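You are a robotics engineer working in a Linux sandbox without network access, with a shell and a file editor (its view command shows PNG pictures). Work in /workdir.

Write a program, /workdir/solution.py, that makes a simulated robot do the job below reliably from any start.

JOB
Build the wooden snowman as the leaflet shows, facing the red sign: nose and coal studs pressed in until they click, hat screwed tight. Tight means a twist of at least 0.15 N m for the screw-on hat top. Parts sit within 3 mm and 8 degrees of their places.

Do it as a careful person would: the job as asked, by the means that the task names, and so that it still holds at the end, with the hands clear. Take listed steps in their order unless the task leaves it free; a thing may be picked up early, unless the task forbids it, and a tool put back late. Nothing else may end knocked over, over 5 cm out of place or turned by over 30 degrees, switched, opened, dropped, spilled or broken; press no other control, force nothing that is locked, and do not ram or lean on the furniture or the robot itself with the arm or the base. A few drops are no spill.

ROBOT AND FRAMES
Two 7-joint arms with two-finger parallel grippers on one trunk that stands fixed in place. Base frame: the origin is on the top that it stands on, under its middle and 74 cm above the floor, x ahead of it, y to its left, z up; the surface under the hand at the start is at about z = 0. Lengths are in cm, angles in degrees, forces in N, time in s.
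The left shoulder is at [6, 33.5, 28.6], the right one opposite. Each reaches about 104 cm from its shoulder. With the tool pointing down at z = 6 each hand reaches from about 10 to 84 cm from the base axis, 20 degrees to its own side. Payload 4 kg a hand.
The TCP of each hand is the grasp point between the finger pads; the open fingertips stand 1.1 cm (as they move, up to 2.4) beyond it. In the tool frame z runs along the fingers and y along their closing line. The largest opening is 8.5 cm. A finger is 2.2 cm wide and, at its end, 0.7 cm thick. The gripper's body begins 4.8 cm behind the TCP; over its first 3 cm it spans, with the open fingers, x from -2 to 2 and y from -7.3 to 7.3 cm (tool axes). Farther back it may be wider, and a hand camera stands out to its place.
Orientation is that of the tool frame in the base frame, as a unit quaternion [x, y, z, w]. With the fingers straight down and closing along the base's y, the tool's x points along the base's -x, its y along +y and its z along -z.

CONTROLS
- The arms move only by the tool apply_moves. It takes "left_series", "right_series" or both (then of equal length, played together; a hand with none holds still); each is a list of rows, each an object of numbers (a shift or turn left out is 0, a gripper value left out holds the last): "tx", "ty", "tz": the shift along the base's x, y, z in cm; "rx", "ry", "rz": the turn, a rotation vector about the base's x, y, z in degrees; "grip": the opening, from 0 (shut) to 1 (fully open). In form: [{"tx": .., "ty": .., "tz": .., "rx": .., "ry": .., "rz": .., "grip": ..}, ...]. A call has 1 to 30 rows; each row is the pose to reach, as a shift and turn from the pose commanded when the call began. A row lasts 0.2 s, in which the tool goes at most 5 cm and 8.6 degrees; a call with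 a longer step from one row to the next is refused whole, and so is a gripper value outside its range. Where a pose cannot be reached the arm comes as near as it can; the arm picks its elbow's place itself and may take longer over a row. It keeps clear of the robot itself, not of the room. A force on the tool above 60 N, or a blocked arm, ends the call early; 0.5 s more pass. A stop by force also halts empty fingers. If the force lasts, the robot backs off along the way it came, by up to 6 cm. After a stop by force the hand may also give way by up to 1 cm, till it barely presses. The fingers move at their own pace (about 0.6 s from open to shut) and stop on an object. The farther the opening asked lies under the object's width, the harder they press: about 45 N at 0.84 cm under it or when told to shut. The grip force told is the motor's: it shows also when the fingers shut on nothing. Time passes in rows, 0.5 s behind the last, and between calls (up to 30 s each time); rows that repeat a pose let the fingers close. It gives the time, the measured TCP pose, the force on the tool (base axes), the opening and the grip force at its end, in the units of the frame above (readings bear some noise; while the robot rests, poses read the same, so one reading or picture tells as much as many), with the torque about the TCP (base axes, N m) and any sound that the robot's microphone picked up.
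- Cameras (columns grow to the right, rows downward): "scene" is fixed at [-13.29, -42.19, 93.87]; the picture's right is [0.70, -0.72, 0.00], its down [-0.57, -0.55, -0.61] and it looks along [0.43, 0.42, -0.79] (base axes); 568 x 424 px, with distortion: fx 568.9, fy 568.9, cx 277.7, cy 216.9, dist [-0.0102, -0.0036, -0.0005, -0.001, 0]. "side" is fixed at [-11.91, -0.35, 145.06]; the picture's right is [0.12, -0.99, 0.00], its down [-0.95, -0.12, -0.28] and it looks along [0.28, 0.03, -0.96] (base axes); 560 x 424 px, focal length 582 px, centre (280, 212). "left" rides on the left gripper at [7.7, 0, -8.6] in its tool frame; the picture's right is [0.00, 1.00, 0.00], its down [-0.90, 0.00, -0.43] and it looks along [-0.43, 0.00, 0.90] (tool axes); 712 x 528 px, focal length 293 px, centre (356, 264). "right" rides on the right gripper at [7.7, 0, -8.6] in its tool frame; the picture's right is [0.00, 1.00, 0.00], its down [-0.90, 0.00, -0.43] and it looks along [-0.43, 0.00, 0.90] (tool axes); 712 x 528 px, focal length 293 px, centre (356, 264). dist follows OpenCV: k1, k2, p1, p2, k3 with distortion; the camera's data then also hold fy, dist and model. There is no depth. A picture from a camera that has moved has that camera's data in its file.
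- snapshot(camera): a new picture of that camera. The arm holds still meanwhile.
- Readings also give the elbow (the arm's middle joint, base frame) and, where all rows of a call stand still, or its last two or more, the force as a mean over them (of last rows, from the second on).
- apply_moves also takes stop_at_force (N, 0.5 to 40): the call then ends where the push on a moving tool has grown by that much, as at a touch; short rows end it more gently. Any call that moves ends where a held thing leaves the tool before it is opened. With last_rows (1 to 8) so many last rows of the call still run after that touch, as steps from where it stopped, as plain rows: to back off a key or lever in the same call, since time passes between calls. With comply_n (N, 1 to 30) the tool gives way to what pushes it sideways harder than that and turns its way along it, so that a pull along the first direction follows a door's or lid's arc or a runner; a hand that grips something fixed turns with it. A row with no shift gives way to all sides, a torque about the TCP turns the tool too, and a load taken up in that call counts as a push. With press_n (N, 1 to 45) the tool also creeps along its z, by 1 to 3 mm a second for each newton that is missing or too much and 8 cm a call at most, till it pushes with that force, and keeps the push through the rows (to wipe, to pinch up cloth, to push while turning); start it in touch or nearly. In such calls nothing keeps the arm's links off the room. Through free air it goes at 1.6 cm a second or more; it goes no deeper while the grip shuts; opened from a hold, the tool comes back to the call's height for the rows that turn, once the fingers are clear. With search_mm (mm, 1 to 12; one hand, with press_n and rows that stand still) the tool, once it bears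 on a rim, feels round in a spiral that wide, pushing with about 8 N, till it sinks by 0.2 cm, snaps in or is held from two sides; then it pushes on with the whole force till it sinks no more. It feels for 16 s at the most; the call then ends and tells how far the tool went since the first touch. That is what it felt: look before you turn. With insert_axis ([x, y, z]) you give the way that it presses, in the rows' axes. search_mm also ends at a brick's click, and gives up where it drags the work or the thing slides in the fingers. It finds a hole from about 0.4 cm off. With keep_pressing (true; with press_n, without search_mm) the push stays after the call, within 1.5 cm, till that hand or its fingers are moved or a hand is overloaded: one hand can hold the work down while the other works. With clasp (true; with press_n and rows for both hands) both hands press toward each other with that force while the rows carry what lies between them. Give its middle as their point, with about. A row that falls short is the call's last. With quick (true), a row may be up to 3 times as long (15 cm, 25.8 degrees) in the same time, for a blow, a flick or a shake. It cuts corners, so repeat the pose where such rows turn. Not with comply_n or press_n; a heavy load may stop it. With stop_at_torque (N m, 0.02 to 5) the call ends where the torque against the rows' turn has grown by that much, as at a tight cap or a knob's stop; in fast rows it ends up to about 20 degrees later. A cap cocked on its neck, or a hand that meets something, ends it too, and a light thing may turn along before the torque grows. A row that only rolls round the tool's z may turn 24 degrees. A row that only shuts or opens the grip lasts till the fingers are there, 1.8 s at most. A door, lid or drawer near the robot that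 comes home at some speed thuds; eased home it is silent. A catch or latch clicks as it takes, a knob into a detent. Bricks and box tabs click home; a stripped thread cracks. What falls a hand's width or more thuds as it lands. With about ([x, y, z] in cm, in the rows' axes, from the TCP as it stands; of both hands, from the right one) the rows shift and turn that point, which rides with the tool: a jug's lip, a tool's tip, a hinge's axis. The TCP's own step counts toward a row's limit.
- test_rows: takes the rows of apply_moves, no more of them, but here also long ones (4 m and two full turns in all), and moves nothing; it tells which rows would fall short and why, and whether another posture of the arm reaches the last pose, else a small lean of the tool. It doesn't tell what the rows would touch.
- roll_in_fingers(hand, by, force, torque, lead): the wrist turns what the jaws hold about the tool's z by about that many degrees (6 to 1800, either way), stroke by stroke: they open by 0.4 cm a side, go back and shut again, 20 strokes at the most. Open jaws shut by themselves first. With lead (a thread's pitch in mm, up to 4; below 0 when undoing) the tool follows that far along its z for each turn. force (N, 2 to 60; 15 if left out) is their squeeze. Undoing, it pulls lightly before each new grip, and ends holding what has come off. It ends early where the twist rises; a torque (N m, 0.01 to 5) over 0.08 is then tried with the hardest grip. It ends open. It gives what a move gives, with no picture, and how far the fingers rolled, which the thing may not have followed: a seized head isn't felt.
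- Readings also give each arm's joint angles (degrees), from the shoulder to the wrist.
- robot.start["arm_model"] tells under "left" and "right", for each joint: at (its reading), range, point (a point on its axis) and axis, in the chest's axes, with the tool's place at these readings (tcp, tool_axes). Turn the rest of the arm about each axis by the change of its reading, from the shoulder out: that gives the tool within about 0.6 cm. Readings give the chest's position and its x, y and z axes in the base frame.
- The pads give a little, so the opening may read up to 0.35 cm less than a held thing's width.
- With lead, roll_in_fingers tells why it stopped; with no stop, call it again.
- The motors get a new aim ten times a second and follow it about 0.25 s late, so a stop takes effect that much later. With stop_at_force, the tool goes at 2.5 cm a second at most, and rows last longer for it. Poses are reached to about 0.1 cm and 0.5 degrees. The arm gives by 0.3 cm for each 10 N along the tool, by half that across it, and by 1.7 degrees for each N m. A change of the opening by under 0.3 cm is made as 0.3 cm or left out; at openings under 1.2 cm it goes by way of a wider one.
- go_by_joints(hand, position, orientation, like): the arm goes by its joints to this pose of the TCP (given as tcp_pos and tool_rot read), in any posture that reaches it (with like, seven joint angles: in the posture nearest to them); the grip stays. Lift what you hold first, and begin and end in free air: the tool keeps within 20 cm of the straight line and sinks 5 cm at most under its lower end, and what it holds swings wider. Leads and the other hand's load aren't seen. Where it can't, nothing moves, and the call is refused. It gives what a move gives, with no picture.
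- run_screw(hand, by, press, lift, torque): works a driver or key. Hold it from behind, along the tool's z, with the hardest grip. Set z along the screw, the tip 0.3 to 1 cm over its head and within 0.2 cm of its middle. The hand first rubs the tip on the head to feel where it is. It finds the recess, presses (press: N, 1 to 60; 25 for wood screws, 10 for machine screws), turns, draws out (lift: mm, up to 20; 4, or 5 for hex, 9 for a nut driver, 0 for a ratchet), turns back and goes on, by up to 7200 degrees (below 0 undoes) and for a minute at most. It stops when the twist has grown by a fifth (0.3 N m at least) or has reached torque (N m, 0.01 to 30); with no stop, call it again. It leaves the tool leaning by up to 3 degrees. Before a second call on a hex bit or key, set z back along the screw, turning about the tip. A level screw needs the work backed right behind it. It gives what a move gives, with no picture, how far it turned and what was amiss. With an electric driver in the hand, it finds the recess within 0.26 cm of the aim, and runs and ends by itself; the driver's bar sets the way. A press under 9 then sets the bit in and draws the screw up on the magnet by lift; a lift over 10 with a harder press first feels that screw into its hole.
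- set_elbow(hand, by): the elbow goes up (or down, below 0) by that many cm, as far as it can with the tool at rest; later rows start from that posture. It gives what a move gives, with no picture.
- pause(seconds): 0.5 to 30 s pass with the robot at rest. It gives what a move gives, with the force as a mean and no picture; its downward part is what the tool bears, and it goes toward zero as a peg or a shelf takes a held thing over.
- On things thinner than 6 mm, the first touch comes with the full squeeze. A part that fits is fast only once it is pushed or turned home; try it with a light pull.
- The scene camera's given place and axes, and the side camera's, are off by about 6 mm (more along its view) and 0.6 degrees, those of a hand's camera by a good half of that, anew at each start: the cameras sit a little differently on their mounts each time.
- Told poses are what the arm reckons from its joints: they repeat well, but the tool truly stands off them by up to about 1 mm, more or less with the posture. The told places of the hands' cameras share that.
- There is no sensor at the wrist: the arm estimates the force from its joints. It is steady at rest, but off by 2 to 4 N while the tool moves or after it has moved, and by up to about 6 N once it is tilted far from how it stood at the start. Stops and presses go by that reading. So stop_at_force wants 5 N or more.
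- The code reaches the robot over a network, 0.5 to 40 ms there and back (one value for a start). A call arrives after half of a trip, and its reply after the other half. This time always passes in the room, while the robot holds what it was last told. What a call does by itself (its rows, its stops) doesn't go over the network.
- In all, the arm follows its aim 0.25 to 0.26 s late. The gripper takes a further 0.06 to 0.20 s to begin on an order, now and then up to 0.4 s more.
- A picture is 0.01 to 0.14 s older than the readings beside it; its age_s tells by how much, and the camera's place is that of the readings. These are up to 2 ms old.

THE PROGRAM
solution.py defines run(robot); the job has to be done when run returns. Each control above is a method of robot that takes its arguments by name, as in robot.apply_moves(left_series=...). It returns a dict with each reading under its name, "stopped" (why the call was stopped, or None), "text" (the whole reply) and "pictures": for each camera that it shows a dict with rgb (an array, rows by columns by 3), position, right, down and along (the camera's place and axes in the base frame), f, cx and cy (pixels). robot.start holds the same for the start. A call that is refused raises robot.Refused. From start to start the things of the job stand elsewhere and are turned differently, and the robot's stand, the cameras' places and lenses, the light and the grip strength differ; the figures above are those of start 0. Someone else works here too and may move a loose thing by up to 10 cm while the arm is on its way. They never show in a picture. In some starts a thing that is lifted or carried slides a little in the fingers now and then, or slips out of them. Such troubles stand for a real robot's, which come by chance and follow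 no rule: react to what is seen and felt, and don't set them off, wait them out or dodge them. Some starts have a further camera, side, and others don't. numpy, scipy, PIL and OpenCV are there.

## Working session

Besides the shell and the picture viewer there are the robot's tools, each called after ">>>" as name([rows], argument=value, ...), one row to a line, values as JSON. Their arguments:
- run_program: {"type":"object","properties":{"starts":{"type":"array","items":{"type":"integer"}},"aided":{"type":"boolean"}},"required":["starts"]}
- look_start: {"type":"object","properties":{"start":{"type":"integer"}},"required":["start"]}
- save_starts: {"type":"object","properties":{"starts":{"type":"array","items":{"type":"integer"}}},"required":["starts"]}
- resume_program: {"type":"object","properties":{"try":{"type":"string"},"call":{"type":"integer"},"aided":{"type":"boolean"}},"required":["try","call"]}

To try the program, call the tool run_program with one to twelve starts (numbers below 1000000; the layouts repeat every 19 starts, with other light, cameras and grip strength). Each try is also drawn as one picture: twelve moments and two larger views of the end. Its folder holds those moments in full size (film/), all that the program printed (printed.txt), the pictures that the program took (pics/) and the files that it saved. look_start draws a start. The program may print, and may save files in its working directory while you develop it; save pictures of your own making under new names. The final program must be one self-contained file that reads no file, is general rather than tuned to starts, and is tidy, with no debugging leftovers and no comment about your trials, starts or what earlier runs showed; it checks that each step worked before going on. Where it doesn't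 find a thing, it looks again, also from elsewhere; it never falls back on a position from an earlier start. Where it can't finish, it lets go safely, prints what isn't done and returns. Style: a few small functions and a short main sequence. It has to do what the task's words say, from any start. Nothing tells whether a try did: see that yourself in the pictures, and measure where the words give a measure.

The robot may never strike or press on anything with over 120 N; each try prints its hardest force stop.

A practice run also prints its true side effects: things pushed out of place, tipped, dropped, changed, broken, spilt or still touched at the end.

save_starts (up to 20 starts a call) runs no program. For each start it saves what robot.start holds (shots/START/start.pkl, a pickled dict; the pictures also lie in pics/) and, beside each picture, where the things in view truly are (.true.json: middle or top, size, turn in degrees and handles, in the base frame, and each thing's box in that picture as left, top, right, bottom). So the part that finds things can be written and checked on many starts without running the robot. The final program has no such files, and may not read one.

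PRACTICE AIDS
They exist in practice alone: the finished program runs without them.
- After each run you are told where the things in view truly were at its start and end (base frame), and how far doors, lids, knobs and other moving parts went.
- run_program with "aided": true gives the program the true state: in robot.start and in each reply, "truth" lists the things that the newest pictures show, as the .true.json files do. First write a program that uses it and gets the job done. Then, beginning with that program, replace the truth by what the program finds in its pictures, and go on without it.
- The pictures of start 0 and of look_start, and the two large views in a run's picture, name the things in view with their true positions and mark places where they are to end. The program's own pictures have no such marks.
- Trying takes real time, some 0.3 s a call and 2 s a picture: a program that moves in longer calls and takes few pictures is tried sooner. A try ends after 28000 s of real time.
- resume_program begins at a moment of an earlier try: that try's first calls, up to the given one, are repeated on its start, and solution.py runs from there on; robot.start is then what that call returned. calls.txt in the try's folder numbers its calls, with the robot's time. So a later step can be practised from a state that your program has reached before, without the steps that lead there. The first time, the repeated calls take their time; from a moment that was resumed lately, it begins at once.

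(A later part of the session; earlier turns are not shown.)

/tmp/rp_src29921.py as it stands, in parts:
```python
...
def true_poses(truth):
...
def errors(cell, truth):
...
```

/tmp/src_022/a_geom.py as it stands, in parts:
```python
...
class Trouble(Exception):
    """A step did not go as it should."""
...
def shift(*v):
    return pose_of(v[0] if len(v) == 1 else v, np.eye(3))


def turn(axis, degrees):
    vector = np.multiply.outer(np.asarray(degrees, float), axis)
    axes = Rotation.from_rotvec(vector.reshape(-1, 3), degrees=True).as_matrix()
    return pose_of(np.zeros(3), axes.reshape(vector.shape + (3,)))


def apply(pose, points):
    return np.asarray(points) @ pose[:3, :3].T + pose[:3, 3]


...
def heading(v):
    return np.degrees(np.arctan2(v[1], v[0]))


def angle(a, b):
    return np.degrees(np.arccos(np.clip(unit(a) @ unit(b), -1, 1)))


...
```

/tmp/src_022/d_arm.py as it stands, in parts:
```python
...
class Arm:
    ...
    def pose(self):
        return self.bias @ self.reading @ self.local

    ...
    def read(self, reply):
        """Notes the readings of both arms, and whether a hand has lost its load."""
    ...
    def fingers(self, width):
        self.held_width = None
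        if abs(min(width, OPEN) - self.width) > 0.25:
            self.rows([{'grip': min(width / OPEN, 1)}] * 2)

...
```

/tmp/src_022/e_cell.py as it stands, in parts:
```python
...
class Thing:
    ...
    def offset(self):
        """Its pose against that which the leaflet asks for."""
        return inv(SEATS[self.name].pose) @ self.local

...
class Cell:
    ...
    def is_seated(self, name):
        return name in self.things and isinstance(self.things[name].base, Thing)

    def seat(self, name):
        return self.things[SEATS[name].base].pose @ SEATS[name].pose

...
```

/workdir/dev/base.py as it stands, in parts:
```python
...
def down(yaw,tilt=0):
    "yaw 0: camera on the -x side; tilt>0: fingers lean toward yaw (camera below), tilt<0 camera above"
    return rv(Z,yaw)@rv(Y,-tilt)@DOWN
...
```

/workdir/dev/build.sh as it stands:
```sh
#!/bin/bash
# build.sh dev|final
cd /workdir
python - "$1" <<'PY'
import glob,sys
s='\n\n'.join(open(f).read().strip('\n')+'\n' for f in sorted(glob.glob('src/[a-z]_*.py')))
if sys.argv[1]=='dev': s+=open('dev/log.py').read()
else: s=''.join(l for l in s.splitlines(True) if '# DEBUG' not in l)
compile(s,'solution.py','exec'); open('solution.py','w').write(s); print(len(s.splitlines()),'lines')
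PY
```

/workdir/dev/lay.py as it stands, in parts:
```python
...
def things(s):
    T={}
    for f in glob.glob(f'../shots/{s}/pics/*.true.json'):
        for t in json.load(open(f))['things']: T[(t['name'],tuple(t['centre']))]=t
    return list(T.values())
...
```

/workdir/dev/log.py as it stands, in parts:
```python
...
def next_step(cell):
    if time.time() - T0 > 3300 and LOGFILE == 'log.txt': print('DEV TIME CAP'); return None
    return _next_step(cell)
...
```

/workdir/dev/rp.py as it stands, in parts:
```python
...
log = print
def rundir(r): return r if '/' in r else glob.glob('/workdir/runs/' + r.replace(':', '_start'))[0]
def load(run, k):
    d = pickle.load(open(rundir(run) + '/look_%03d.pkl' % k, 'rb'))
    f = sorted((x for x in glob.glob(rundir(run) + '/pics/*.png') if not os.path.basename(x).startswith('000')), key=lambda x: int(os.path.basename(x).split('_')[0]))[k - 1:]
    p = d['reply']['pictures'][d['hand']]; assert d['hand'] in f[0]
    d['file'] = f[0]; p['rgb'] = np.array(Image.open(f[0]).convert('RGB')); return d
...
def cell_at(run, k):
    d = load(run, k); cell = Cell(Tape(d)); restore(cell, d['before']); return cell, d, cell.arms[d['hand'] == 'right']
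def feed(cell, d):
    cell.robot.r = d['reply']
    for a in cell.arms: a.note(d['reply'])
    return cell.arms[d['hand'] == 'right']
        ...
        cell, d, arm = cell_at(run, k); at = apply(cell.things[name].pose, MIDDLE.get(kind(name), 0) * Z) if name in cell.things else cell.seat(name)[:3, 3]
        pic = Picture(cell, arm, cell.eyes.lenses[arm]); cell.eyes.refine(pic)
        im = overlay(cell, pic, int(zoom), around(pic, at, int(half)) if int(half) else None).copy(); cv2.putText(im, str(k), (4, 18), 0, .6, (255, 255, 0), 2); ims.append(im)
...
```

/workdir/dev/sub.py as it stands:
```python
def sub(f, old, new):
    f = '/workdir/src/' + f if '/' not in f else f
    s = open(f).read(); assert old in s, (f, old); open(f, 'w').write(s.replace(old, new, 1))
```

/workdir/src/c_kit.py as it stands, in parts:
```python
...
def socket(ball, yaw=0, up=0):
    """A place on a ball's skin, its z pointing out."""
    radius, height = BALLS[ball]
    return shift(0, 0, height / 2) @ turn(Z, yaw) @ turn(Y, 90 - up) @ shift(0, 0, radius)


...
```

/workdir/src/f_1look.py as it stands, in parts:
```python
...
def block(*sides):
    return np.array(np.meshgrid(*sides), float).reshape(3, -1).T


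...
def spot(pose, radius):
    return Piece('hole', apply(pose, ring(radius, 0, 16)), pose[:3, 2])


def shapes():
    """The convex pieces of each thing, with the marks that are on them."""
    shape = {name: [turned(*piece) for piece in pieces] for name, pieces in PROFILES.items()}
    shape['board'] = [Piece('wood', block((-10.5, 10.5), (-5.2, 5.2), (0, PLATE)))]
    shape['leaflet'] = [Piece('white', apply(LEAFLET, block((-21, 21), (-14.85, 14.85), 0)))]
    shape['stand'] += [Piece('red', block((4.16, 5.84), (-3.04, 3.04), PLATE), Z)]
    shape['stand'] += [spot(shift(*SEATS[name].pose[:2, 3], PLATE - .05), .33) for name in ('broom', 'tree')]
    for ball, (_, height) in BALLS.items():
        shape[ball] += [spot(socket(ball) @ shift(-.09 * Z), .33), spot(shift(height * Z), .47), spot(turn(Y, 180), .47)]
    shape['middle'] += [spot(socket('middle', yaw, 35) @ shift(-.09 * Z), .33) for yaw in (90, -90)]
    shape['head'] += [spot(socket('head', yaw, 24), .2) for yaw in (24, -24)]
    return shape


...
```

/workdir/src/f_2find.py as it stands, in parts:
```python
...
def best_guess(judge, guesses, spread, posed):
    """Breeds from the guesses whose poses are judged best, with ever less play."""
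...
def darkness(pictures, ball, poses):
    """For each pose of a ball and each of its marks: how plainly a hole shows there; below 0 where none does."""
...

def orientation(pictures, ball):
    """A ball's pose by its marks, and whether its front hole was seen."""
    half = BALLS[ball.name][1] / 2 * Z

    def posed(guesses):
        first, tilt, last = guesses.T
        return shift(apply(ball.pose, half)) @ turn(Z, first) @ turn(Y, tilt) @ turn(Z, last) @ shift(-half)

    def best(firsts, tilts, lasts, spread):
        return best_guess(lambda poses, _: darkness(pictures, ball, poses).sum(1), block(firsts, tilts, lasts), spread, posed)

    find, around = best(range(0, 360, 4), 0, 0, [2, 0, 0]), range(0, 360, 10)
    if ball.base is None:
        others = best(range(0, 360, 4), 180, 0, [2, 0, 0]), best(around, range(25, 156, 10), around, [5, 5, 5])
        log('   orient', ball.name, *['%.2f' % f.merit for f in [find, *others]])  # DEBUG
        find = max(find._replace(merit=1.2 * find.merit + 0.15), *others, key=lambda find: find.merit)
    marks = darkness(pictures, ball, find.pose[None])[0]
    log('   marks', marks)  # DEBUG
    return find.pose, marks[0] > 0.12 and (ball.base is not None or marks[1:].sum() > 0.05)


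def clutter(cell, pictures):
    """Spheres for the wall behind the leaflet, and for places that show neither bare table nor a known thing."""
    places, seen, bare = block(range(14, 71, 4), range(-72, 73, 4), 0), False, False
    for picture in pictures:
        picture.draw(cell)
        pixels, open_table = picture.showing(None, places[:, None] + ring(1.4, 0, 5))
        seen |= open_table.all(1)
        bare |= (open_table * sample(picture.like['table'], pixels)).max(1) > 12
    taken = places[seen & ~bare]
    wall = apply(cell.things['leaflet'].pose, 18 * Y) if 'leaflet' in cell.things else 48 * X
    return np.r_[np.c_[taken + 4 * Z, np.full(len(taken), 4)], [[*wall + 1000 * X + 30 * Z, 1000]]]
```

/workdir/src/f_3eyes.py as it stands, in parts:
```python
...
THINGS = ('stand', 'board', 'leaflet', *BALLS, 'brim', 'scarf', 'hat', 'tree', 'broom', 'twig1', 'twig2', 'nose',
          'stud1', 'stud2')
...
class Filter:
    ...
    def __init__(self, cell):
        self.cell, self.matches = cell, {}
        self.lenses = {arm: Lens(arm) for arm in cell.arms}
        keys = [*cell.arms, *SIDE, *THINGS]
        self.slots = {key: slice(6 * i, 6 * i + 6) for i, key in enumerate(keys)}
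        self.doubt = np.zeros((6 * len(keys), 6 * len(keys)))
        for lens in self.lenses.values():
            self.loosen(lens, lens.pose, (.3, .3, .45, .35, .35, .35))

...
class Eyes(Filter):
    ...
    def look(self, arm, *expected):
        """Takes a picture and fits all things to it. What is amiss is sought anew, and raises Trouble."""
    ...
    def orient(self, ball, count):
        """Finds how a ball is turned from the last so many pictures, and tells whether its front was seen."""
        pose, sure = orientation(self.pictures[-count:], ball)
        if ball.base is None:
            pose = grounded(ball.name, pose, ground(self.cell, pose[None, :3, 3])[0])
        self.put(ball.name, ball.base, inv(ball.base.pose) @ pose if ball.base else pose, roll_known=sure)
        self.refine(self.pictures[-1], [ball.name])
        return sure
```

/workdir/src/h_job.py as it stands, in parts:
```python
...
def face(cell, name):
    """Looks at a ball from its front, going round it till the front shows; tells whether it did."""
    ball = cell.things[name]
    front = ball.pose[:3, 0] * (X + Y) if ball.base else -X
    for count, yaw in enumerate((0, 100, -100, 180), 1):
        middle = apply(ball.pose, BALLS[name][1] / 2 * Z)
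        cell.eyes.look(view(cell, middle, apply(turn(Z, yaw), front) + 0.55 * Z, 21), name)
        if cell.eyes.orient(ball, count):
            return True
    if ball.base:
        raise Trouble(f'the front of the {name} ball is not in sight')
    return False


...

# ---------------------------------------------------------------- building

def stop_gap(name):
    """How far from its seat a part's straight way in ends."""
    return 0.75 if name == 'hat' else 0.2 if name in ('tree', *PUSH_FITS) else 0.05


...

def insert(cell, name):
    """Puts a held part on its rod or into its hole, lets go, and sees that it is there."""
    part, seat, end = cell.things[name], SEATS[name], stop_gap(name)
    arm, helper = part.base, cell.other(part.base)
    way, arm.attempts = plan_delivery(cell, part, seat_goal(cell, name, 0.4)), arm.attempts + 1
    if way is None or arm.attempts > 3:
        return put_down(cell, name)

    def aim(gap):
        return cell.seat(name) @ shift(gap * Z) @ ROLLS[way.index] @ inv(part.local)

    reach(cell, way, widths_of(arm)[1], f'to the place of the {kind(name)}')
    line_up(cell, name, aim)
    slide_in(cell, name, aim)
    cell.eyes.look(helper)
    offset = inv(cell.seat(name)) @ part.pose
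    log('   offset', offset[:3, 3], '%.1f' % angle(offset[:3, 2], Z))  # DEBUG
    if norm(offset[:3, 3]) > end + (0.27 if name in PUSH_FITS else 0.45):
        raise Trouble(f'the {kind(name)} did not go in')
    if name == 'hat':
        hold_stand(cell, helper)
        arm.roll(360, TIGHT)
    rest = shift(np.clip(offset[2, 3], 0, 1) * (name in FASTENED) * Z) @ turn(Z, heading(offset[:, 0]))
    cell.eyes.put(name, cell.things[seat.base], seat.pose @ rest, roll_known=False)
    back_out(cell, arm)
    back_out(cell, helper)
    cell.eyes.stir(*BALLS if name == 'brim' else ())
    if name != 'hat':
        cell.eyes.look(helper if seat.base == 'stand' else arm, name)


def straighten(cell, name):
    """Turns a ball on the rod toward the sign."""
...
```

```bash
cd /workdir; cat > /tmp/p2.py <<'EOF'
import sys; sys.path.insert(0,'dev')
from sub import sub
s=open('src/f_2find.py').read()
a=s.index('def orientation('); b=s.index('def clutter(')
s=s[:a]+'''def orientation(pictures, ball):
    """A ball's pose by its marks, an upright one if in doubt; and whether any other front fits them plainly worse."""
    half, around = BALLS[ball.name][1] / 2 * Z, range(0, 360, 10)
    searches = [(block(range(0, 360, 4), tilt, 0), [2, 0, 0]) for tilt in (0, 180)]
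    searches = searches[:1] if ball.base else searches + [(block(around, range(25, 156, 10), around), [5, 5, 5])]

    def posed(guesses):
        first, tilt, last = guesses.T
        return shift(apply(ball.pose, half)) @ turn(Z, first) @ turn(Y, tilt) @ turn(Z, last) @ shift(-half)

    def best(barred_front):
        def judge(poses, _):
            merit = darkness(pictures, ball, poses).sum(1)
            return merit + (poses[:, 2, 2] > 0.999) * (0.2 * merit + 0.15) - 9 * (poses[:, :3, 0] @ barred_front > 0.85)
        return max((best_guess(judge, *each, posed) for each in searches), key=lambda find: find.merit)

    find = best(np.zeros(3))
    rival = best(find.pose[:3, 0])
    log('   orient', ball.name, '%.2f %.2f' % (find.merit, rival.merit), darkness(pictures, ball, find.pose[None])[0])  # DEBUG
    return find.pose, find.merit > rival.merit + 0.12


'''+s[b:]
open('src/f_2find.py','w').write(s)
sub('src/f_1look.py', """        shape[ball] += [spot(socket(ball) @ shift(-.09 * Z), .33), spot(shift(height * Z), .47), spot(turn(Y, 180), .47)]
""", """        shape[ball] += [spot(socket(ball) @ shift(-.09 * Z), .33)]
        shape[ball] += [spot(end @ shift(-.16 * Z), .47) for end in (shift(height * Z), turn(Y, 180))]
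""")
sub('src/f_3eyes.py', "and tells whether its front was seen.", "and tells whether that is sure.")
EOF
python /tmp/p2.py; sed -i 's/cell.eyes.refine(pic)/cell.eyes.refine(pic, ("board", *PARTS))/' dev/rp.py dev/one.py dev/t21.py
cat > dev/t22.py <<'EOF'
from rp import *
import rp,re
for run in sys.argv[1:]:
    L=open(rundir(run)+'/log.txt').read()
    for m in re.finditer(r'>> face (\w+)\n((?:[^>].*\n)*)',L):
        name=m[1]; ks=[int(k) for k in re.findall(r'look (\d+) ',m[2])]
        if not ks: continue
        try: cell,d,arm=cell_at(run,ks[0])
        except Exception as e: continue
        out=[]
        for c,k in enumerate(ks[:4],1):
            try: d=load(run,k)
            except Exception: break
            arm=feed(cell,d); msgs=[]; rp.log=lambda *a: msgs.append(a)
            try: cell.eyes.look(arm,name)
            except Trouble: out.append('trouble'); break
            ball=cell.things[name]; sure=cell.eyes.orient(ball,c)
            e=errors(cell,d['reply']['truth']).get(name,[0,np.nan]); tr=[t for n,T,t in true_poses(d['reply']['truth']) if n==name]
            out.append('%s%s e%.0f t%.0f/%.0f'%('*'*int(sure),[m for m in msgs if 'orient' in m[0]][-1][2],e[1],angle(ball.pose[:3,2],Z),tr[0]['tilt'] if tr else -1))
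            if sure: break
        print(run,name,'rod' if cell.is_seated(name) else '   ',len(ks),' | '.join(out),flush=True)
EOF
cd dev; export OMP_NUM_THREADS=1; (python t22.py 022:300 022:302 022:303 022:305 022:306 > /tmp/o1.txt 2>&1 &  python t22.py 022:307 022:308 022:309 022:310 022:311 > /tmp/o2.txt 2>&1; wait); cat /tmp/o1.txt /tmp/o2.txt
```

```text
Traceback (most recent call last):
  File "/workdir/dev/t22.py", line 15, in <module>
    try: cell.eyes.look(arm,name)
         ~~~~~~~~~~~~~~^^^^^^^^^^
  File "/tmp/rp_src30047.py", line 1097, in look
    amiss = [name for name, thing in self.cell.things.items() if self.is_amiss(picture, thing, name in expected)]
                                                                 ~~~~~~~~~~~~~^^^^^^^^^^^^^^^^^^^^^^^^^^^^^^^^^^
  File "/tmp/rp_src30047.py", line 1079, in is_amiss
    if expected or self.fit(thing.name) < .5 or shows and bare > .5: log('     see', thing.name, '*' * expected, '%d %.2f %.2f' % (shows, own, bare), len(self.matches[thing.name]), '%.2f' % np.mean(self.matches[thing.name] or [0]))  # DEBUG
                   ~~~~~~~~^^^^^^^^^^^^
  File "/tmp/rp_src30047.py", line 1006, in fit
    return np.mean(self.matches[name]) if len(self.matches[name]) > 15 else 1
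                                              ~~~~~~~~~~~~^^^^^^
KeyError: 'leaflet'
Traceback (most recent call last):
  File "/workdir/dev/t22.py", line 15, in <module>
    try: cell.eyes.look(arm,name)
         ~~~~~~~~~~~~~~^^^^^^^^^^
  File "/tmp/rp_src30048.py", line 1097, in look
    amiss = [name for name, thing in self.cell.things.items() if self.is_amiss(picture, thing, name in expected)]
                                                                 ~~~~~~~~~~~~~^^^^^^^^^^^^^^^^^^^^^^^^^^^^^^^^^^
  File "/tmp/rp_src30048.py", line 1079, in is_amiss
    if expected or self.fit(thing.name) < .5 or shows and bare > .5: log('     see', thing.name, '*' * expected, '%d %.2f %.2f' % (shows, own, bare), len(self.matches[thing.name]), '%.2f' % np.mean(self.matches[thing.name] or [0]))  # DEBUG
                   ~~~~~~~~^^^^^^^^^^^^
  File "/tmp/rp_src30048.py", line 1006, in fit
    return np.mean(self.matches[name]) if len(self.matches[name]) > 15 else 1
                                              ~~~~~~~~~~~~^^^^^^
KeyError: 'leaflet'
```

```bash
cd /workdir; python - <<'EOF'
import sys; sys.path.insert(0,'dev')
from sub import sub
sub('f_3eyes.py', "self.cell, self.matches = cell, {}", "self.cell, self.matches = cell, {name: [] for name in THINGS}")
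EOF
cd dev; export OMP_NUM_THREADS=1; (python t22.py 022:300 022:302 022:303 022:305 022:306 > /tmp/o1.txt 2>&1 &  python t22.py 022:307 022:308 022:309 022:310 022:311 > /tmp/o2.txt 2>&1; wait); cat /tmp/o1.txt /tmp/o2.txt
```

```text
022:300 big     4 0.76 0.66 e-2 t0/90 | 1.27 1.21 e-2 t0/90 | 1.82 1.78 e-2 t0/90 | 2.34 2.31 e-2 t0/90
022:300 big     1 *0.98 0.70 e-1 t0/90
022:300 big     2 0.51 0.48 e17 t116/49 | 0.82 0.86 e17 t50/49
022:300 big rod 1 *0.66 0.15 e-2 t0/90
022:300 middle     2 0.82 0.72 e-2 t0/90 | *2.04 1.75 e-0 t0/90
022:300 middle rod 1 *0.68 0.16 e0 t0/90
022:300 head     4 *1.26 0.91 e-0 t0/90
022:300 head     1 *1.62 0.90 e-1 t0/90
022:300 head rod 1 *1.44 0.51 e0 t0/90
022:300 big rod 1 *0.65 0.15 e0 t0/90
022:300 big rod 1 *0.68 0.15 e-0 t0/90
022:302 big     1 *0.95 0.73 e0 t0/90
022:302 big rod 1 *0.32 0.15 e-1 t0/90
022:302 middle     4 0.92 0.86 e-1 t0/90 | *1.78 1.39 e-1 t0/90
022:302 middle     4 1.01 1.02 e179 t0/90 | 1.96 1.96 e-0 t0/90 | 2.91 2.88 e-179 t0/90 | *3.26 2.98 e1 t0/90
022:302 middle     4 1.12 1.13 e179 t0/90 | 2.19 2.22 e1 t0/90 | 3.25 3.35 e-0 t0/90 | *3.97 3.71 e-0 t0/90
022:302 middle     4 1.05 1.07 e-179 t0/90 | 2.14 2.19 e-0 t0/90 | 3.24 3.29 e0 t0/90 | *3.73 3.45 e-0 t0/90
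022:302 middle rod 1 *0.81 0.44 e0 t0/90
022:302 head     2 *1.57 1.07 e1 t0/90
022:302 head rod 1 *1.58 0.57 e1 t0/90
022:302 big rod 1 *0.69 0.15 e-1 t0/90
022:302 big rod 1 *0.68 0.15 e0 t0/90
022:303 big     2 0.52 0.54 e131 t0/90 | *1.33 0.90 e1 t0/90
022:303 big rod 1 *0.62 0.15 e1 t0/90
022:303 middle     1 *1.06 0.80 e1 t0/90
022:303 middle rod 1 *0.67 0.22 e0 t0/90
022:303 head     4 *1.17 0.86 e1 t0/90
022:303 head     4 *0.97 0.75 e1 t0/90
022:303 head     4 *0.98 0.74 e-0 t0/90
022:303 head     4 *0.93 0.74 e-1 t0/90
022:303 head     4 *0.88 0.68 e0 t0/90
022:303 head rod 1 *0.98 0.49 e-0 t0/90
022:303 big rod 1 *0.64 0.15 e0 t0/90
022:305 big     4 0.72 0.66 e-3 t0/90 | 1.19 1.14 e178 t0/90 | 1.60 1.62 e-18 t0/90 | 2.00 1.95 e-3 t0/90
022:305 big     4 0.68 0.72 e175 t0/90 | 1.22 1.21 e175 t0/90 | 1.60 1.60 e23 t0/90 | 2.00 2.00 e23 t0/90
022:305 big     4 0.53 0.54 e-158 t0/90 | 1.04 1.01 e-158 t0/90 | 1.46 1.43 e46 t0/90 | 1.93 1.96 e7 t0/90
022:305 big     4 0.77 0.69 e-2 t0/90 | 1.15 1.08 e-2 t0/90 | 1.54 1.48 e-2 t0/90 | 2.01 1.96 e-1 t0/90
022:305 big     4 0.53 0.55 e179 t0/90 | 0.95 0.94 e-14 t0/90 | 1.49 1.47 e-165 t0/90 | 1.88 1.92 e23 t0/90
022:305 big rod 1 *0.55 0.15 e-1 t0/90
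022:305 big rod 1 *0.43 0.15 e-1 t0/90
022:305 middle     1 *1.28 0.90 e-0 t0/90
022:305 middle rod 1 *0.66 0.15 e-0 t0/90
022:305 head     4 *0.99 0.78 e0 t0/90
022:305 head     4 *1.29 0.87 e1 t0/90
022:305 head     4 *1.33 0.87 e0 t0/90
022:305 head     4 *1.18 0.83 e0 t0/90
022:305 head     4 *1.06 0.75 e-0 t0/90
022:305 head rod 1 *1.23 0.53 e-1 t0/90
022:306 big     1 *1.06 0.78 e0 t0/90
022:306 big rod 1 *0.54 0.15 e-0 t0/90
022:306 middle     4 1.10 1.04 e178 t0/90 | 2.12 2.06 e-179 t0/90 | 3.15 3.10 e-177 t0/90 | *4.08 3.81 e1 t0/90
022:306 middle     4 0.67 0.66 e1 t0/90 | 1.78 1.77 e-179 t0/90 | 2.73 2.72 e-179 t0/90 | *3.19 2.87 e1 t0/90
022:306 middle     4 1.29 1.20 e179 t0/90 | 2.18 2.08 e180 t0/90 | *3.36 3.20 e-179 t0/90
022:306 middle     4 0.64 0.65 e179 t0/90 | 1.78 1.76 e180 t0/90 | 2.90 2.85 e-180 t0/90 | *3.62 3.29 e1 t0/90
022:306 middle     4 0.93 0.93 e2 t0/90 | 2.08 2.11 e1 t0/90 | 3.24 3.30 e1 t0/90 | *3.70 3.43 e1 t0/90
022:306 middle rod 1 *0.60 0.15 e-1 t0/90
022:306 head     4 *0.89 0.73 e1 t0/90
022:306 head     4 0.84 0.73 e0 t0/90 | *1.22 1.02 e1 t0/90
022:306 head     4 *0.68 0.56 e1 t0/90
022:306 head     2 *1.37 1.01 e-1 t0/90
022:306 head rod 1 *1.35 0.36 e1 t0/90
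022:306 big rod 1 *0.61 0.15 e-1 t0/90
022:307 big     4 0.74 0.65 e-0 t0/90 | *1.20 1.01 e2 t0/90
022:307 big rod 1 *0.67 0.15 e0 t0/90
022:307 middle     4 1.26 1.27 e-179 t0/90 | *2.24 1.89 e-0 t0/90
022:307 middle     4 0.63 0.65 e-179 t0/90 | 1.72 1.74 e-180 t0/90 | 2.90 2.88 e179 t0/90 | *3.66 3.31 e1 t0/90
022:307 middle     1 *1.20 0.90 e-0 t0/90
022:307 middle rod 1 *0.49 0.15 e-1 t0/90
022:307 head     1 *1.57 1.02 e1 t0/90
022:307 head rod 1 *1.34 0.36 e-1 t0/90
022:307 big rod 1 *0.70 0.15 e-1 t0/90
022:308 big     4 0.49 0.47 e178 t0/90 | 0.89 0.93 e-158 t0/90 | 1.45 1.45 e-13 t0/90 | 1.88 1.87 e-15 t0/90
022:308 big     4 0.57 0.59 e-159 t0/90 | 1.09 1.07 e-159 t0/90 | 1.64 1.65 e-159 t0/90 | 2.08 2.08 e-15 t0/90
022:308 big     4 0.55 0.58 e-122 t0/90 | 1.06 1.04 e-122 t0/90 | 1.61 1.62 e-122 t0/90 | 2.17 2.14 e2 t0/90
022:308 big     4 0.65 0.55 e-0 t0/90 | 1.06 1.03 e-177 t0/90 | 1.61 1.60 e-177 t0/90 | 2.01 2.00 e0 t0/90
022:308 big     4 0.55 0.58 e126 t0/90 | 1.09 1.08 e126 t0/90 | 1.65 1.65 e126 t0/90 | 2.03 2.04 e3 t0/90
022:308 big rod 1 *0.63 0.15 e1 t0/90
022:308 middle     1 *1.14 0.88 e1 t0/90
022:308 middle rod 1 *0.47 0.31 e1 t0/90
022:308 head     4 *1.10 0.69 e0 t0/90
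022:308 head     4 *1.11 0.79 e0 t0/90
022:308 head     4 *1.40 0.92 e1 t0/90
022:308 head     4 *1.10 0.78 e0 t0/90
022:308 head     4 *1.32 0.87 e0 t0/90
022:308 head rod 1 *1.09 0.45 e0 t0/90
022:308 big rod 1 *0.64 0.15 e1 t0/90
022:309 big     4 *0.77 0.62 e-1 t0/90
022:309 big     4 0.56 0.58 e179 t0/90 | 1.14 1.15 e179 t0/90 | 1.69 1.76 e179 t0/90 | 2.29 2.25 e-57 t0/90
022:309 big     4 0.59 0.61 e122 t0/90 | 1.18 1.19 e122 t0/90 | 1.72 1.75 e122 t0/90 | 2.17 2.20 e-34 t0/90
022:309 big     4 *0.73 0.60 e-0 t0/90
022:309 big     4 0.59 0.62 e179 t0/90 | 1.18 1.20 e179 t0/90 | 1.75 1.76 e179 t0/90 | 2.13 2.14 e23 t0/90
022:309 big rod 1 *0.53 0.15 e2 t0/90
022:309 big rod 1 trouble
022:309 big rod 1 *0.37 0.15 e-1 t0/90
022:309 middle     4 1.12 1.07 e2 t0/90 | 2.14 2.16 e-179 t0/90 | 3.19 3.20 e1 t0/90 | *3.60 3.28 e-1 t0/90
022:309 middle     4 0.73 0.74 e178 t0/90 | 1.72 1.73 e180 t0/90 | 2.84 2.81 e-180 t0/90 | *3.61 3.30 e-1 t0/90
022:309 middle     4 0.78 0.70 e1 t0/90 | 1.87 1.78 e1 t0/90 | 2.90 2.86 e1 t0/90 | *3.38 3.03 e1 t0/90
022:309 middle     4 0.80 0.82 e179 t0/90 | 1.87 1.85 e-180 t0/90 | 3.00 2.94 e-179 t0/90 | trouble
022:309 middle     4 0.82 0.84 e-180 t0/90 | 1.90 1.92 e-180 t0/90 | 2.94 2.94 e1 t0/90 | *3.43 3.14 e0 t0/90
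022:309 middle rod 1 *0.58 0.20 e-0 t0/90
022:309 head     2 *1.29 0.99 e0 t0/90
022:309 head rod 1 *1.25 0.42 e1 t0/90
022:309 big rod 1 *0.50 0.15 e-1 t0/90
022:309 big rod 1 *0.66 0.15 e0 t0/90
022:310 big     4 0.57 0.62 e145 t0/90 | 0.98 0.94 e-48 t0/90 | 1.33 1.30 e-48 t0/90 | 1.85 1.81 e-48 t0/90
022:310 big     4 0.58 0.60 e132 t0/90 | 1.09 1.06 e132 t0/90 | 1.66 1.69 e-132 t0/90 | 2.21 2.21 e-132 t0/90
022:310 big     2 0.66 0.69 e48 t0/90 | *1.59 1.24 e-1 t0/90
022:310 big rod 1 *0.65 0.15 e0 t0/90
022:310 middle     1 *1.18 0.86 e-1 t0/90
022:310 middle rod 1 *0.59 0.17 e0 t0/90
022:310 head     4 *1.21 0.86 e1 t0/90
022:310 head     4 *1.32 0.90 e0 t0/90
022:310 head     4 *1.34 0.96 e0 t0/90
022:310 head     4 *1.28 0.84 e-0 t0/90
022:310 head     4 *1.30 0.86 e1 t0/90
022:310 head rod 1 *1.44 0.36 e1 t0/90
022:310 big rod 1 *0.65 0.15 e0 t0/90
022:311 big     4 0.48 0.49 e175 t0/90 | 1.01 0.98 e175 t0/90 | 1.42 1.39 e19 t0/90 | 1.77 1.74 e4 t0/90
022:311 big     4 0.46 0.47 e179 t0/90 | 0.99 0.96 e179 t0/90 | 1.37 1.34 e23 t0/90 | 1.73 1.70 e8 t0/90
022:311 big     4 0.69 0.72 e166 t0/90 | 1.22 1.21 e166 t0/90 | 1.61 1.58 e14 t0/90 | 2.10 2.07 e14 t0/90
022:311 big     4 0.47 0.49 e-177 t0/90 | 1.00 0.98 e-177 t0/90 | 1.43 1.41 e27 t0/90 | 1.80 1.77 e27 t0/90
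022:311 big     4 0.53 0.53 e-149 t0/90 | 1.05 1.01 e-149 t0/90 | 1.62 1.58 e-149 t0/90 | 2.11 2.12 e-25 t0/90
022:311 big rod 1 *0.37 0.15 e-0 t0/90
022:311 big rod 1 *0.70 0.15 e1 t0/90
022:311 middle     1 *0.94 0.69 e-0 t0/90
022:311 middle rod 1 *0.72 0.19 e0 t0/90
022:311 head     4 *1.20 0.79 e1 t0/90
022:311 head     4 *0.95 0.73 e0 t0/90
022:311 head     4 *1.17 0.81 e0 t0/90
022:311 head     4 *1.06 0.78 e1 t0/90
022:311 head     4 *1.33 0.87 e-0 t0/90
022:311 head     4 *0.97 0.64 e-1 t0/90
022:311 head rod 1 *1.33 0.54 e1 t0/90
022:311 big rod 1 *0.69 0.15 e0 t0/90
```

```bash
cd /workdir; python - <<'EOF'
import sys; sys.path.insert(0,'dev')
from sub import sub
sub('h_job.py', """    if ball.base:
        raise Trouble(f'the front""", """    if ball.base:
        straighten(cell, name)
        raise Trouble(f'the front""")
EOF
cat dev/dry.py; cat dev/dryall.sh
```

```text
import sys, json, glob, numpy as np, os
sys.path.insert(0, '/workdir/dev')
src = ''.join(open(f).read() + '\n' for f in sorted(glob.glob('/workdir/src/[a-z]_*.py'))) + open('/workdir/dev/log.py').read()
SRC = f'/tmp/dry_src{os.getpid()}.py'; open(SRC, 'w').write(src)
exec(compile(src, SRC, 'exec'))
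def layout(s):
    T = {}
    for f in glob.glob(f'/workdir/shots/{s}/pics/*.true.json'):
        for t in json.load(open(f))['things']: T[(t['name'], tuple(t['centre']))] = t
    L = list(T.values()); names = [t['name'] for t in L]
    tw = [np.array(t['centre'][:2]) for t in L if t['name'] == 'twig arm']; br = [t for t in L if t['name'] == 'toy broom']
    if 'peg board' not in names:
        a = br[0]['yaw']; c = np.array(br[0]['centre'][:2]) - (turn(Z, a)[:2, :2] @ [8, 2.8])
        L.append(dict(name='peg board', centre=[*c, .9], yaw=a, tilt=0, foot_top_z=[0, 1.8]))
    if 'snowman leaflet' not in names: L.append(dict(name='snowman leaflet', centre=[57, 12, 13.3], yaw=-90, tilt=0, foot_top_z=[0, 26.5]))
    for n, k in (('coal stud', 2), ('carrot nose', 1), ('screw-on hat top', 1), ('little fir tree', 1), ('top hat brim', 1)):
        for i in range(k - names.count(n)): L.append(dict(name=n, centre=[22 + 8 * i + (len(n) % 3) * 0, -30 - len(n) % 7, .65 if n[0] == 'c' else 1], yaw=30, tilt={'coal stud': 90, 'carrot nose': 104}.get(n, 0), foot_top_z=[0, 1]))
    return L
class Fake:
    class Refused(Exception): pass
    def __init__(s, lay):
        import pickle
        st = pickle.load(open(f'/workdir/shots/{lay}/start.pkl', 'rb')); s.t = 0
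        s.T = {h: pose_of(np.array(st[h + '_tcp_pos']), Rotation.from_quat(st[h + '_tool_rot']).as_matrix()) for h in SIDE}
        s.q = {h: np.array(st[h + '_joint angles']) for h in SIDE}; s.w = {h: 8.5 for h in SIDE}
        s.truth = layout(lay); s.start = s.reply(); s.cell = None
    def reply(s, **kw):
        r = dict(t=s.t, stopped=None, text='', truth=s.truth)
        for h in SIDE:
            r.update({h + '_tcp_pos': s.T[h][:3, 3].tolist(), h + '_tool_rot': Rotation.from_matrix(s.T[h][:3, :3]).as_quat(), h + '_joint angles': s.q[h], h + '_gripper_width': s.w[h], h + '_gripper_force': 0, h + '_contact_force': [0, 0, 0], h + '_torque': [0, 0, 0]})
        r.update(kw); return r
    def apply_moves(s, left_series=None, right_series=None, **kw):
        h = 'left' if left_series else 'right'; rows = left_series or right_series; r = rows[-1]; ex = {}
        d = np.array([r.get(k, 0) for k in ('tx', 'ty', 'tz')]); w = [r.get(k, 0) for k in ('rx', 'ry', 'rz')]
        s.t += .5 + max(.2 * len(rows), norm(d) / 2.5 if 'stop_at_force' in kw else 0)
        s.T[h] = pose_of(s.T[h][:3, 3] + d, Rotation.from_rotvec(w, degrees=True).as_matrix() @ s.T[h][:3, :3])
        q = nearest_posture(h, s.T[h], s.q[h])
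        if q is None: log('UNREACHABLE')
        else: s.q[h] = q
        if 'grip' in r:
            s.w[h] = r['grip'] * 8.5; f = sys._getframe(); 
            while f and f.f_code.co_name not in ('take', 'click_in', 'straighten', 'reach', 'back_out'): f = f.f_back
            if f and 'hold' in f.f_locals and r['grip'] == 0: s.w[h] = f.f_locals['hold'].width
            if f and f.f_code.co_name == 'click_in': s.w[h] = f.f_locals['span']; ex = dict(heard='snap')
        return s.reply(**ex)
    def go_by_joints(s, hand, position, orientation, like):
        s.t += .9 + abs(s.q[hand] - like).max() / 50
        s.T[hand] = pose_of(np.array(position), Rotation.from_quat(orientation).as_matrix()); s.q[hand] = np.array(like); return s.reply()
    def roll_in_fingers(s, hand, **kw): s.t += 60; s.w[hand] = 4.2; return s.reply(stopped='torque asked')
def dry_look(s, arm, *expected):
    s.cell.robot.robot.t += .2; log('snap '); s.doubt = s.doubt * 0 + np.diag(np.diag(s.doubt) * (np.diag(s.doubt) > 225))
def dry_find(s, count, enough=0):
    for n, T, tr in true_poses(s.cell.robot.robot.truth):
        for m in ([n + '1', n + '2'] if n in ('stud', 'twig') else [n]):
            if m not in s.cell.things:
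                if m in NUDGED: T = shift((NUDGED.pop(m) - s.kit[m].local[:3, 3]) * [1, 1, 0]) @ s.kit[m].local
                s.put(m, None, T, False); break
NUDGED = {}
_nudge = nudge
def nudge(cell, name):
    _nudge(cell, name); a = [a for a in cell.arms if a.way_out][0]; p = apply(a.pose, fingertip(0) * Z); NUDGED[name] = p + 1.6 * unit((p - cell.eyes.lost[name]) * [1, 1, 0])
def dry_orient(s, ball, count): s.reset(ball); return True
def clutter(cell, pictures): return np.array([[62, 50, 4, 6], [*apply(cell.things['leaflet'].pose, 18 * Y) + 1000 * X + 30 * Z, 1000]])
Eyes.look, Eyes.find, Eyes.orient = dry_look, dry_find, dry_orient
def hops(L):
    import re
    return max([float(m) for m in re.findall(r'LOADED (\S+)', L)] + [0])
_drive = drive
def drive(cell, arm, corners):
    t = time.process_time(); n = cell.robot.n; top = 0; hop = arm.hop
    def spy(p, q):
        nonlocal top; top = max(top, p[2, 3]); hop(p, q)
    arm.hop = spy
    try: _drive(cell, arm, corners)
    finally: del arm.hop
    if cell.load(arm): log('LOADED %.0f' % top, cell.load(arm).name, cell.robot.n - n, '%.1fs' % (time.process_time() - t))
if __name__ == '__main__':
    for lay in map(int, sys.argv[1:]):
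        LOGFILE = f'/tmp/dry_{lay}.txt'; open(LOGFILE, 'w'); t0 = time.time()
        f = Fake(lay); print('== layout', lay); MOST_STEPS = 60; MOST_SETBACKS = 4
        try: run(f)
        except Trouble as e: print('FATAL', e)
        L = open(LOGFILE).read()
        print('   sim %.0f cpu %.0f' % (f.t, time.time() - t0), 'aside', dict(Counter(l.split()[-1] for l in L.split('\n') if l.startswith('>> set_aside'))), 'unreach', L.count('UNREACH'), 'trees', L.count('tree search'), 'pics', L.count('snap '), 'high', [l.split()[2] + l.split()[1] for l in L.split('\n') if l.startswith('LOADED') and float(l.split()[1]) > 28])
cd /workdir/dev; (python dry.py 0 1 2 3 4 5 6 7 8 9 > /tmp/a.txt 2>&1 & python dry.py 10 11 12 13 14 15 16 17 18 > /tmp/b.txt 2>&1; wait); cat /tmp/a.txt /tmp/b.txt | uniq -c
```

```bash
cd /workdir/dev; export OMP_NUM_THREADS=1; (python dry.py 9 11 0 3 > /tmp/a.txt 2>&1 & python dry.py 13 15 1 7 > /tmp/b.txt 2>&1; wait); cat /tmp/a.txt /tmp/b.txt | uniq -c
```

```text
      1 == layout 9
      1 the snowman is built
      1    sim 1089 cpu 36 aside {'stand': 1} unreach 0 trees 3 pics 142 high []
      1 == layout 11
      1 the snowman is built
      1    sim 1127 cpu 36 aside {'stand': 1, 'nose': 1} unreach 0 trees 2 pics 144 high ['tree32']
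      1 == layout 0
      1 the snowman is built
      1    sim 1161 cpu 43 aside {'big': 1, 'hat': 1, 'stand': 1} unreach 0 trees 3 pics 146 high ['stand29', 'hat29']
      1 == layout 3
      1 the snowman is built
      1    sim 1142 cpu 39 aside {'head': 1, 'stand': 1, 'stud2': 1} unreach 0 trees 3 pics 146 high ['tree36']
      1 == layout 13
      1 the snowman is built
      1    sim 1101 cpu 42 aside {'big': 1, 'stand': 1} unreach 0 trees 4 pics 144 high ['tree38']
      1 == layout 15
      1 the snowman is built
      1    sim 1110 cpu 34 aside {'head': 1, 'stand': 1} unreach 0 trees 2 pics 144 high ['scarf29']
      1 == layout 1
      1 nose: the nose could not be gripped as it lay
      1 the snowman is built
      1    sim 1166 cpu 52 aside {'stand': 1, 'nose': 1} unreach 0 trees 6 pics 149 high ['nose34', 'tree49']
      1 == layout 7
      1 the snowman is built
      1    sim 1116 cpu 41 aside {'big': 1, 'tree': 1, 'stand': 1} unreach 0 trees 3 pics 146 high ['twig229']
```

```bash
cd /workdir; python - <<'EOF'
import sys; sys.path.insert(0,'dev')
from sub import sub
sub('h_job.py', """    if name != 'hat':
        cell.eyes.look(helper if seat.base == 'stand' else arm, name)
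""", """    if name != 'hat':
        confirm(cell, name, helper if seat.base == 'stand' else arm, arm, grip)
""")
sub('h_job.py', """    rest = shift(np.clip(offset[2, 3], 0, 1) * (name in FASTENED) * Z) @ turn(Z, heading(offset[:, 0]))
""", """    grip, rest = part.local, shift(np.clip(offset[2, 3], 0, 1) * (name in FASTENED) * Z) @ turn(Z, heading(offset[:, 0]))
""")
sub('h_job.py', "arm.attempts > 3:", "arm.attempts > MOST_ATTEMPTS:")
sub('h_job.py', """def insert(cell, name):""", '''def confirm(cell, name, watcher, arm, grip):
    """Sees that a part has stayed where it was let go. One that lies on a finger instead is caught, to be laid down."""
    try:
        cell.eyes.look(watcher, name)
    except Trouble:
        arm.fingers(0)
        if arm.width > 0.4:
            arm.held_width, arm.attempts = arm.width, MOST_ATTEMPTS
            cell.eyes.put(name, arm, grip)
        raise


def insert(cell, name):''')
sub('h_job.py', """# ---------------------------------------------------------------- building

""", """# ---------------------------------------------------------------- building

MOST_ATTEMPTS = 3


""")
sub('/workdir/dev/log.py', "> 3300 and", "> 4500 and")
EOF
dev/build.sh dev; cp solution.py /tmp/solution_026.py; free -m
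```

```text
2030 lines
               total        used        free      shared  buff/cache   available
Mem:            3984         367        3447          13         391        3617
Swap:              0           0           0
```

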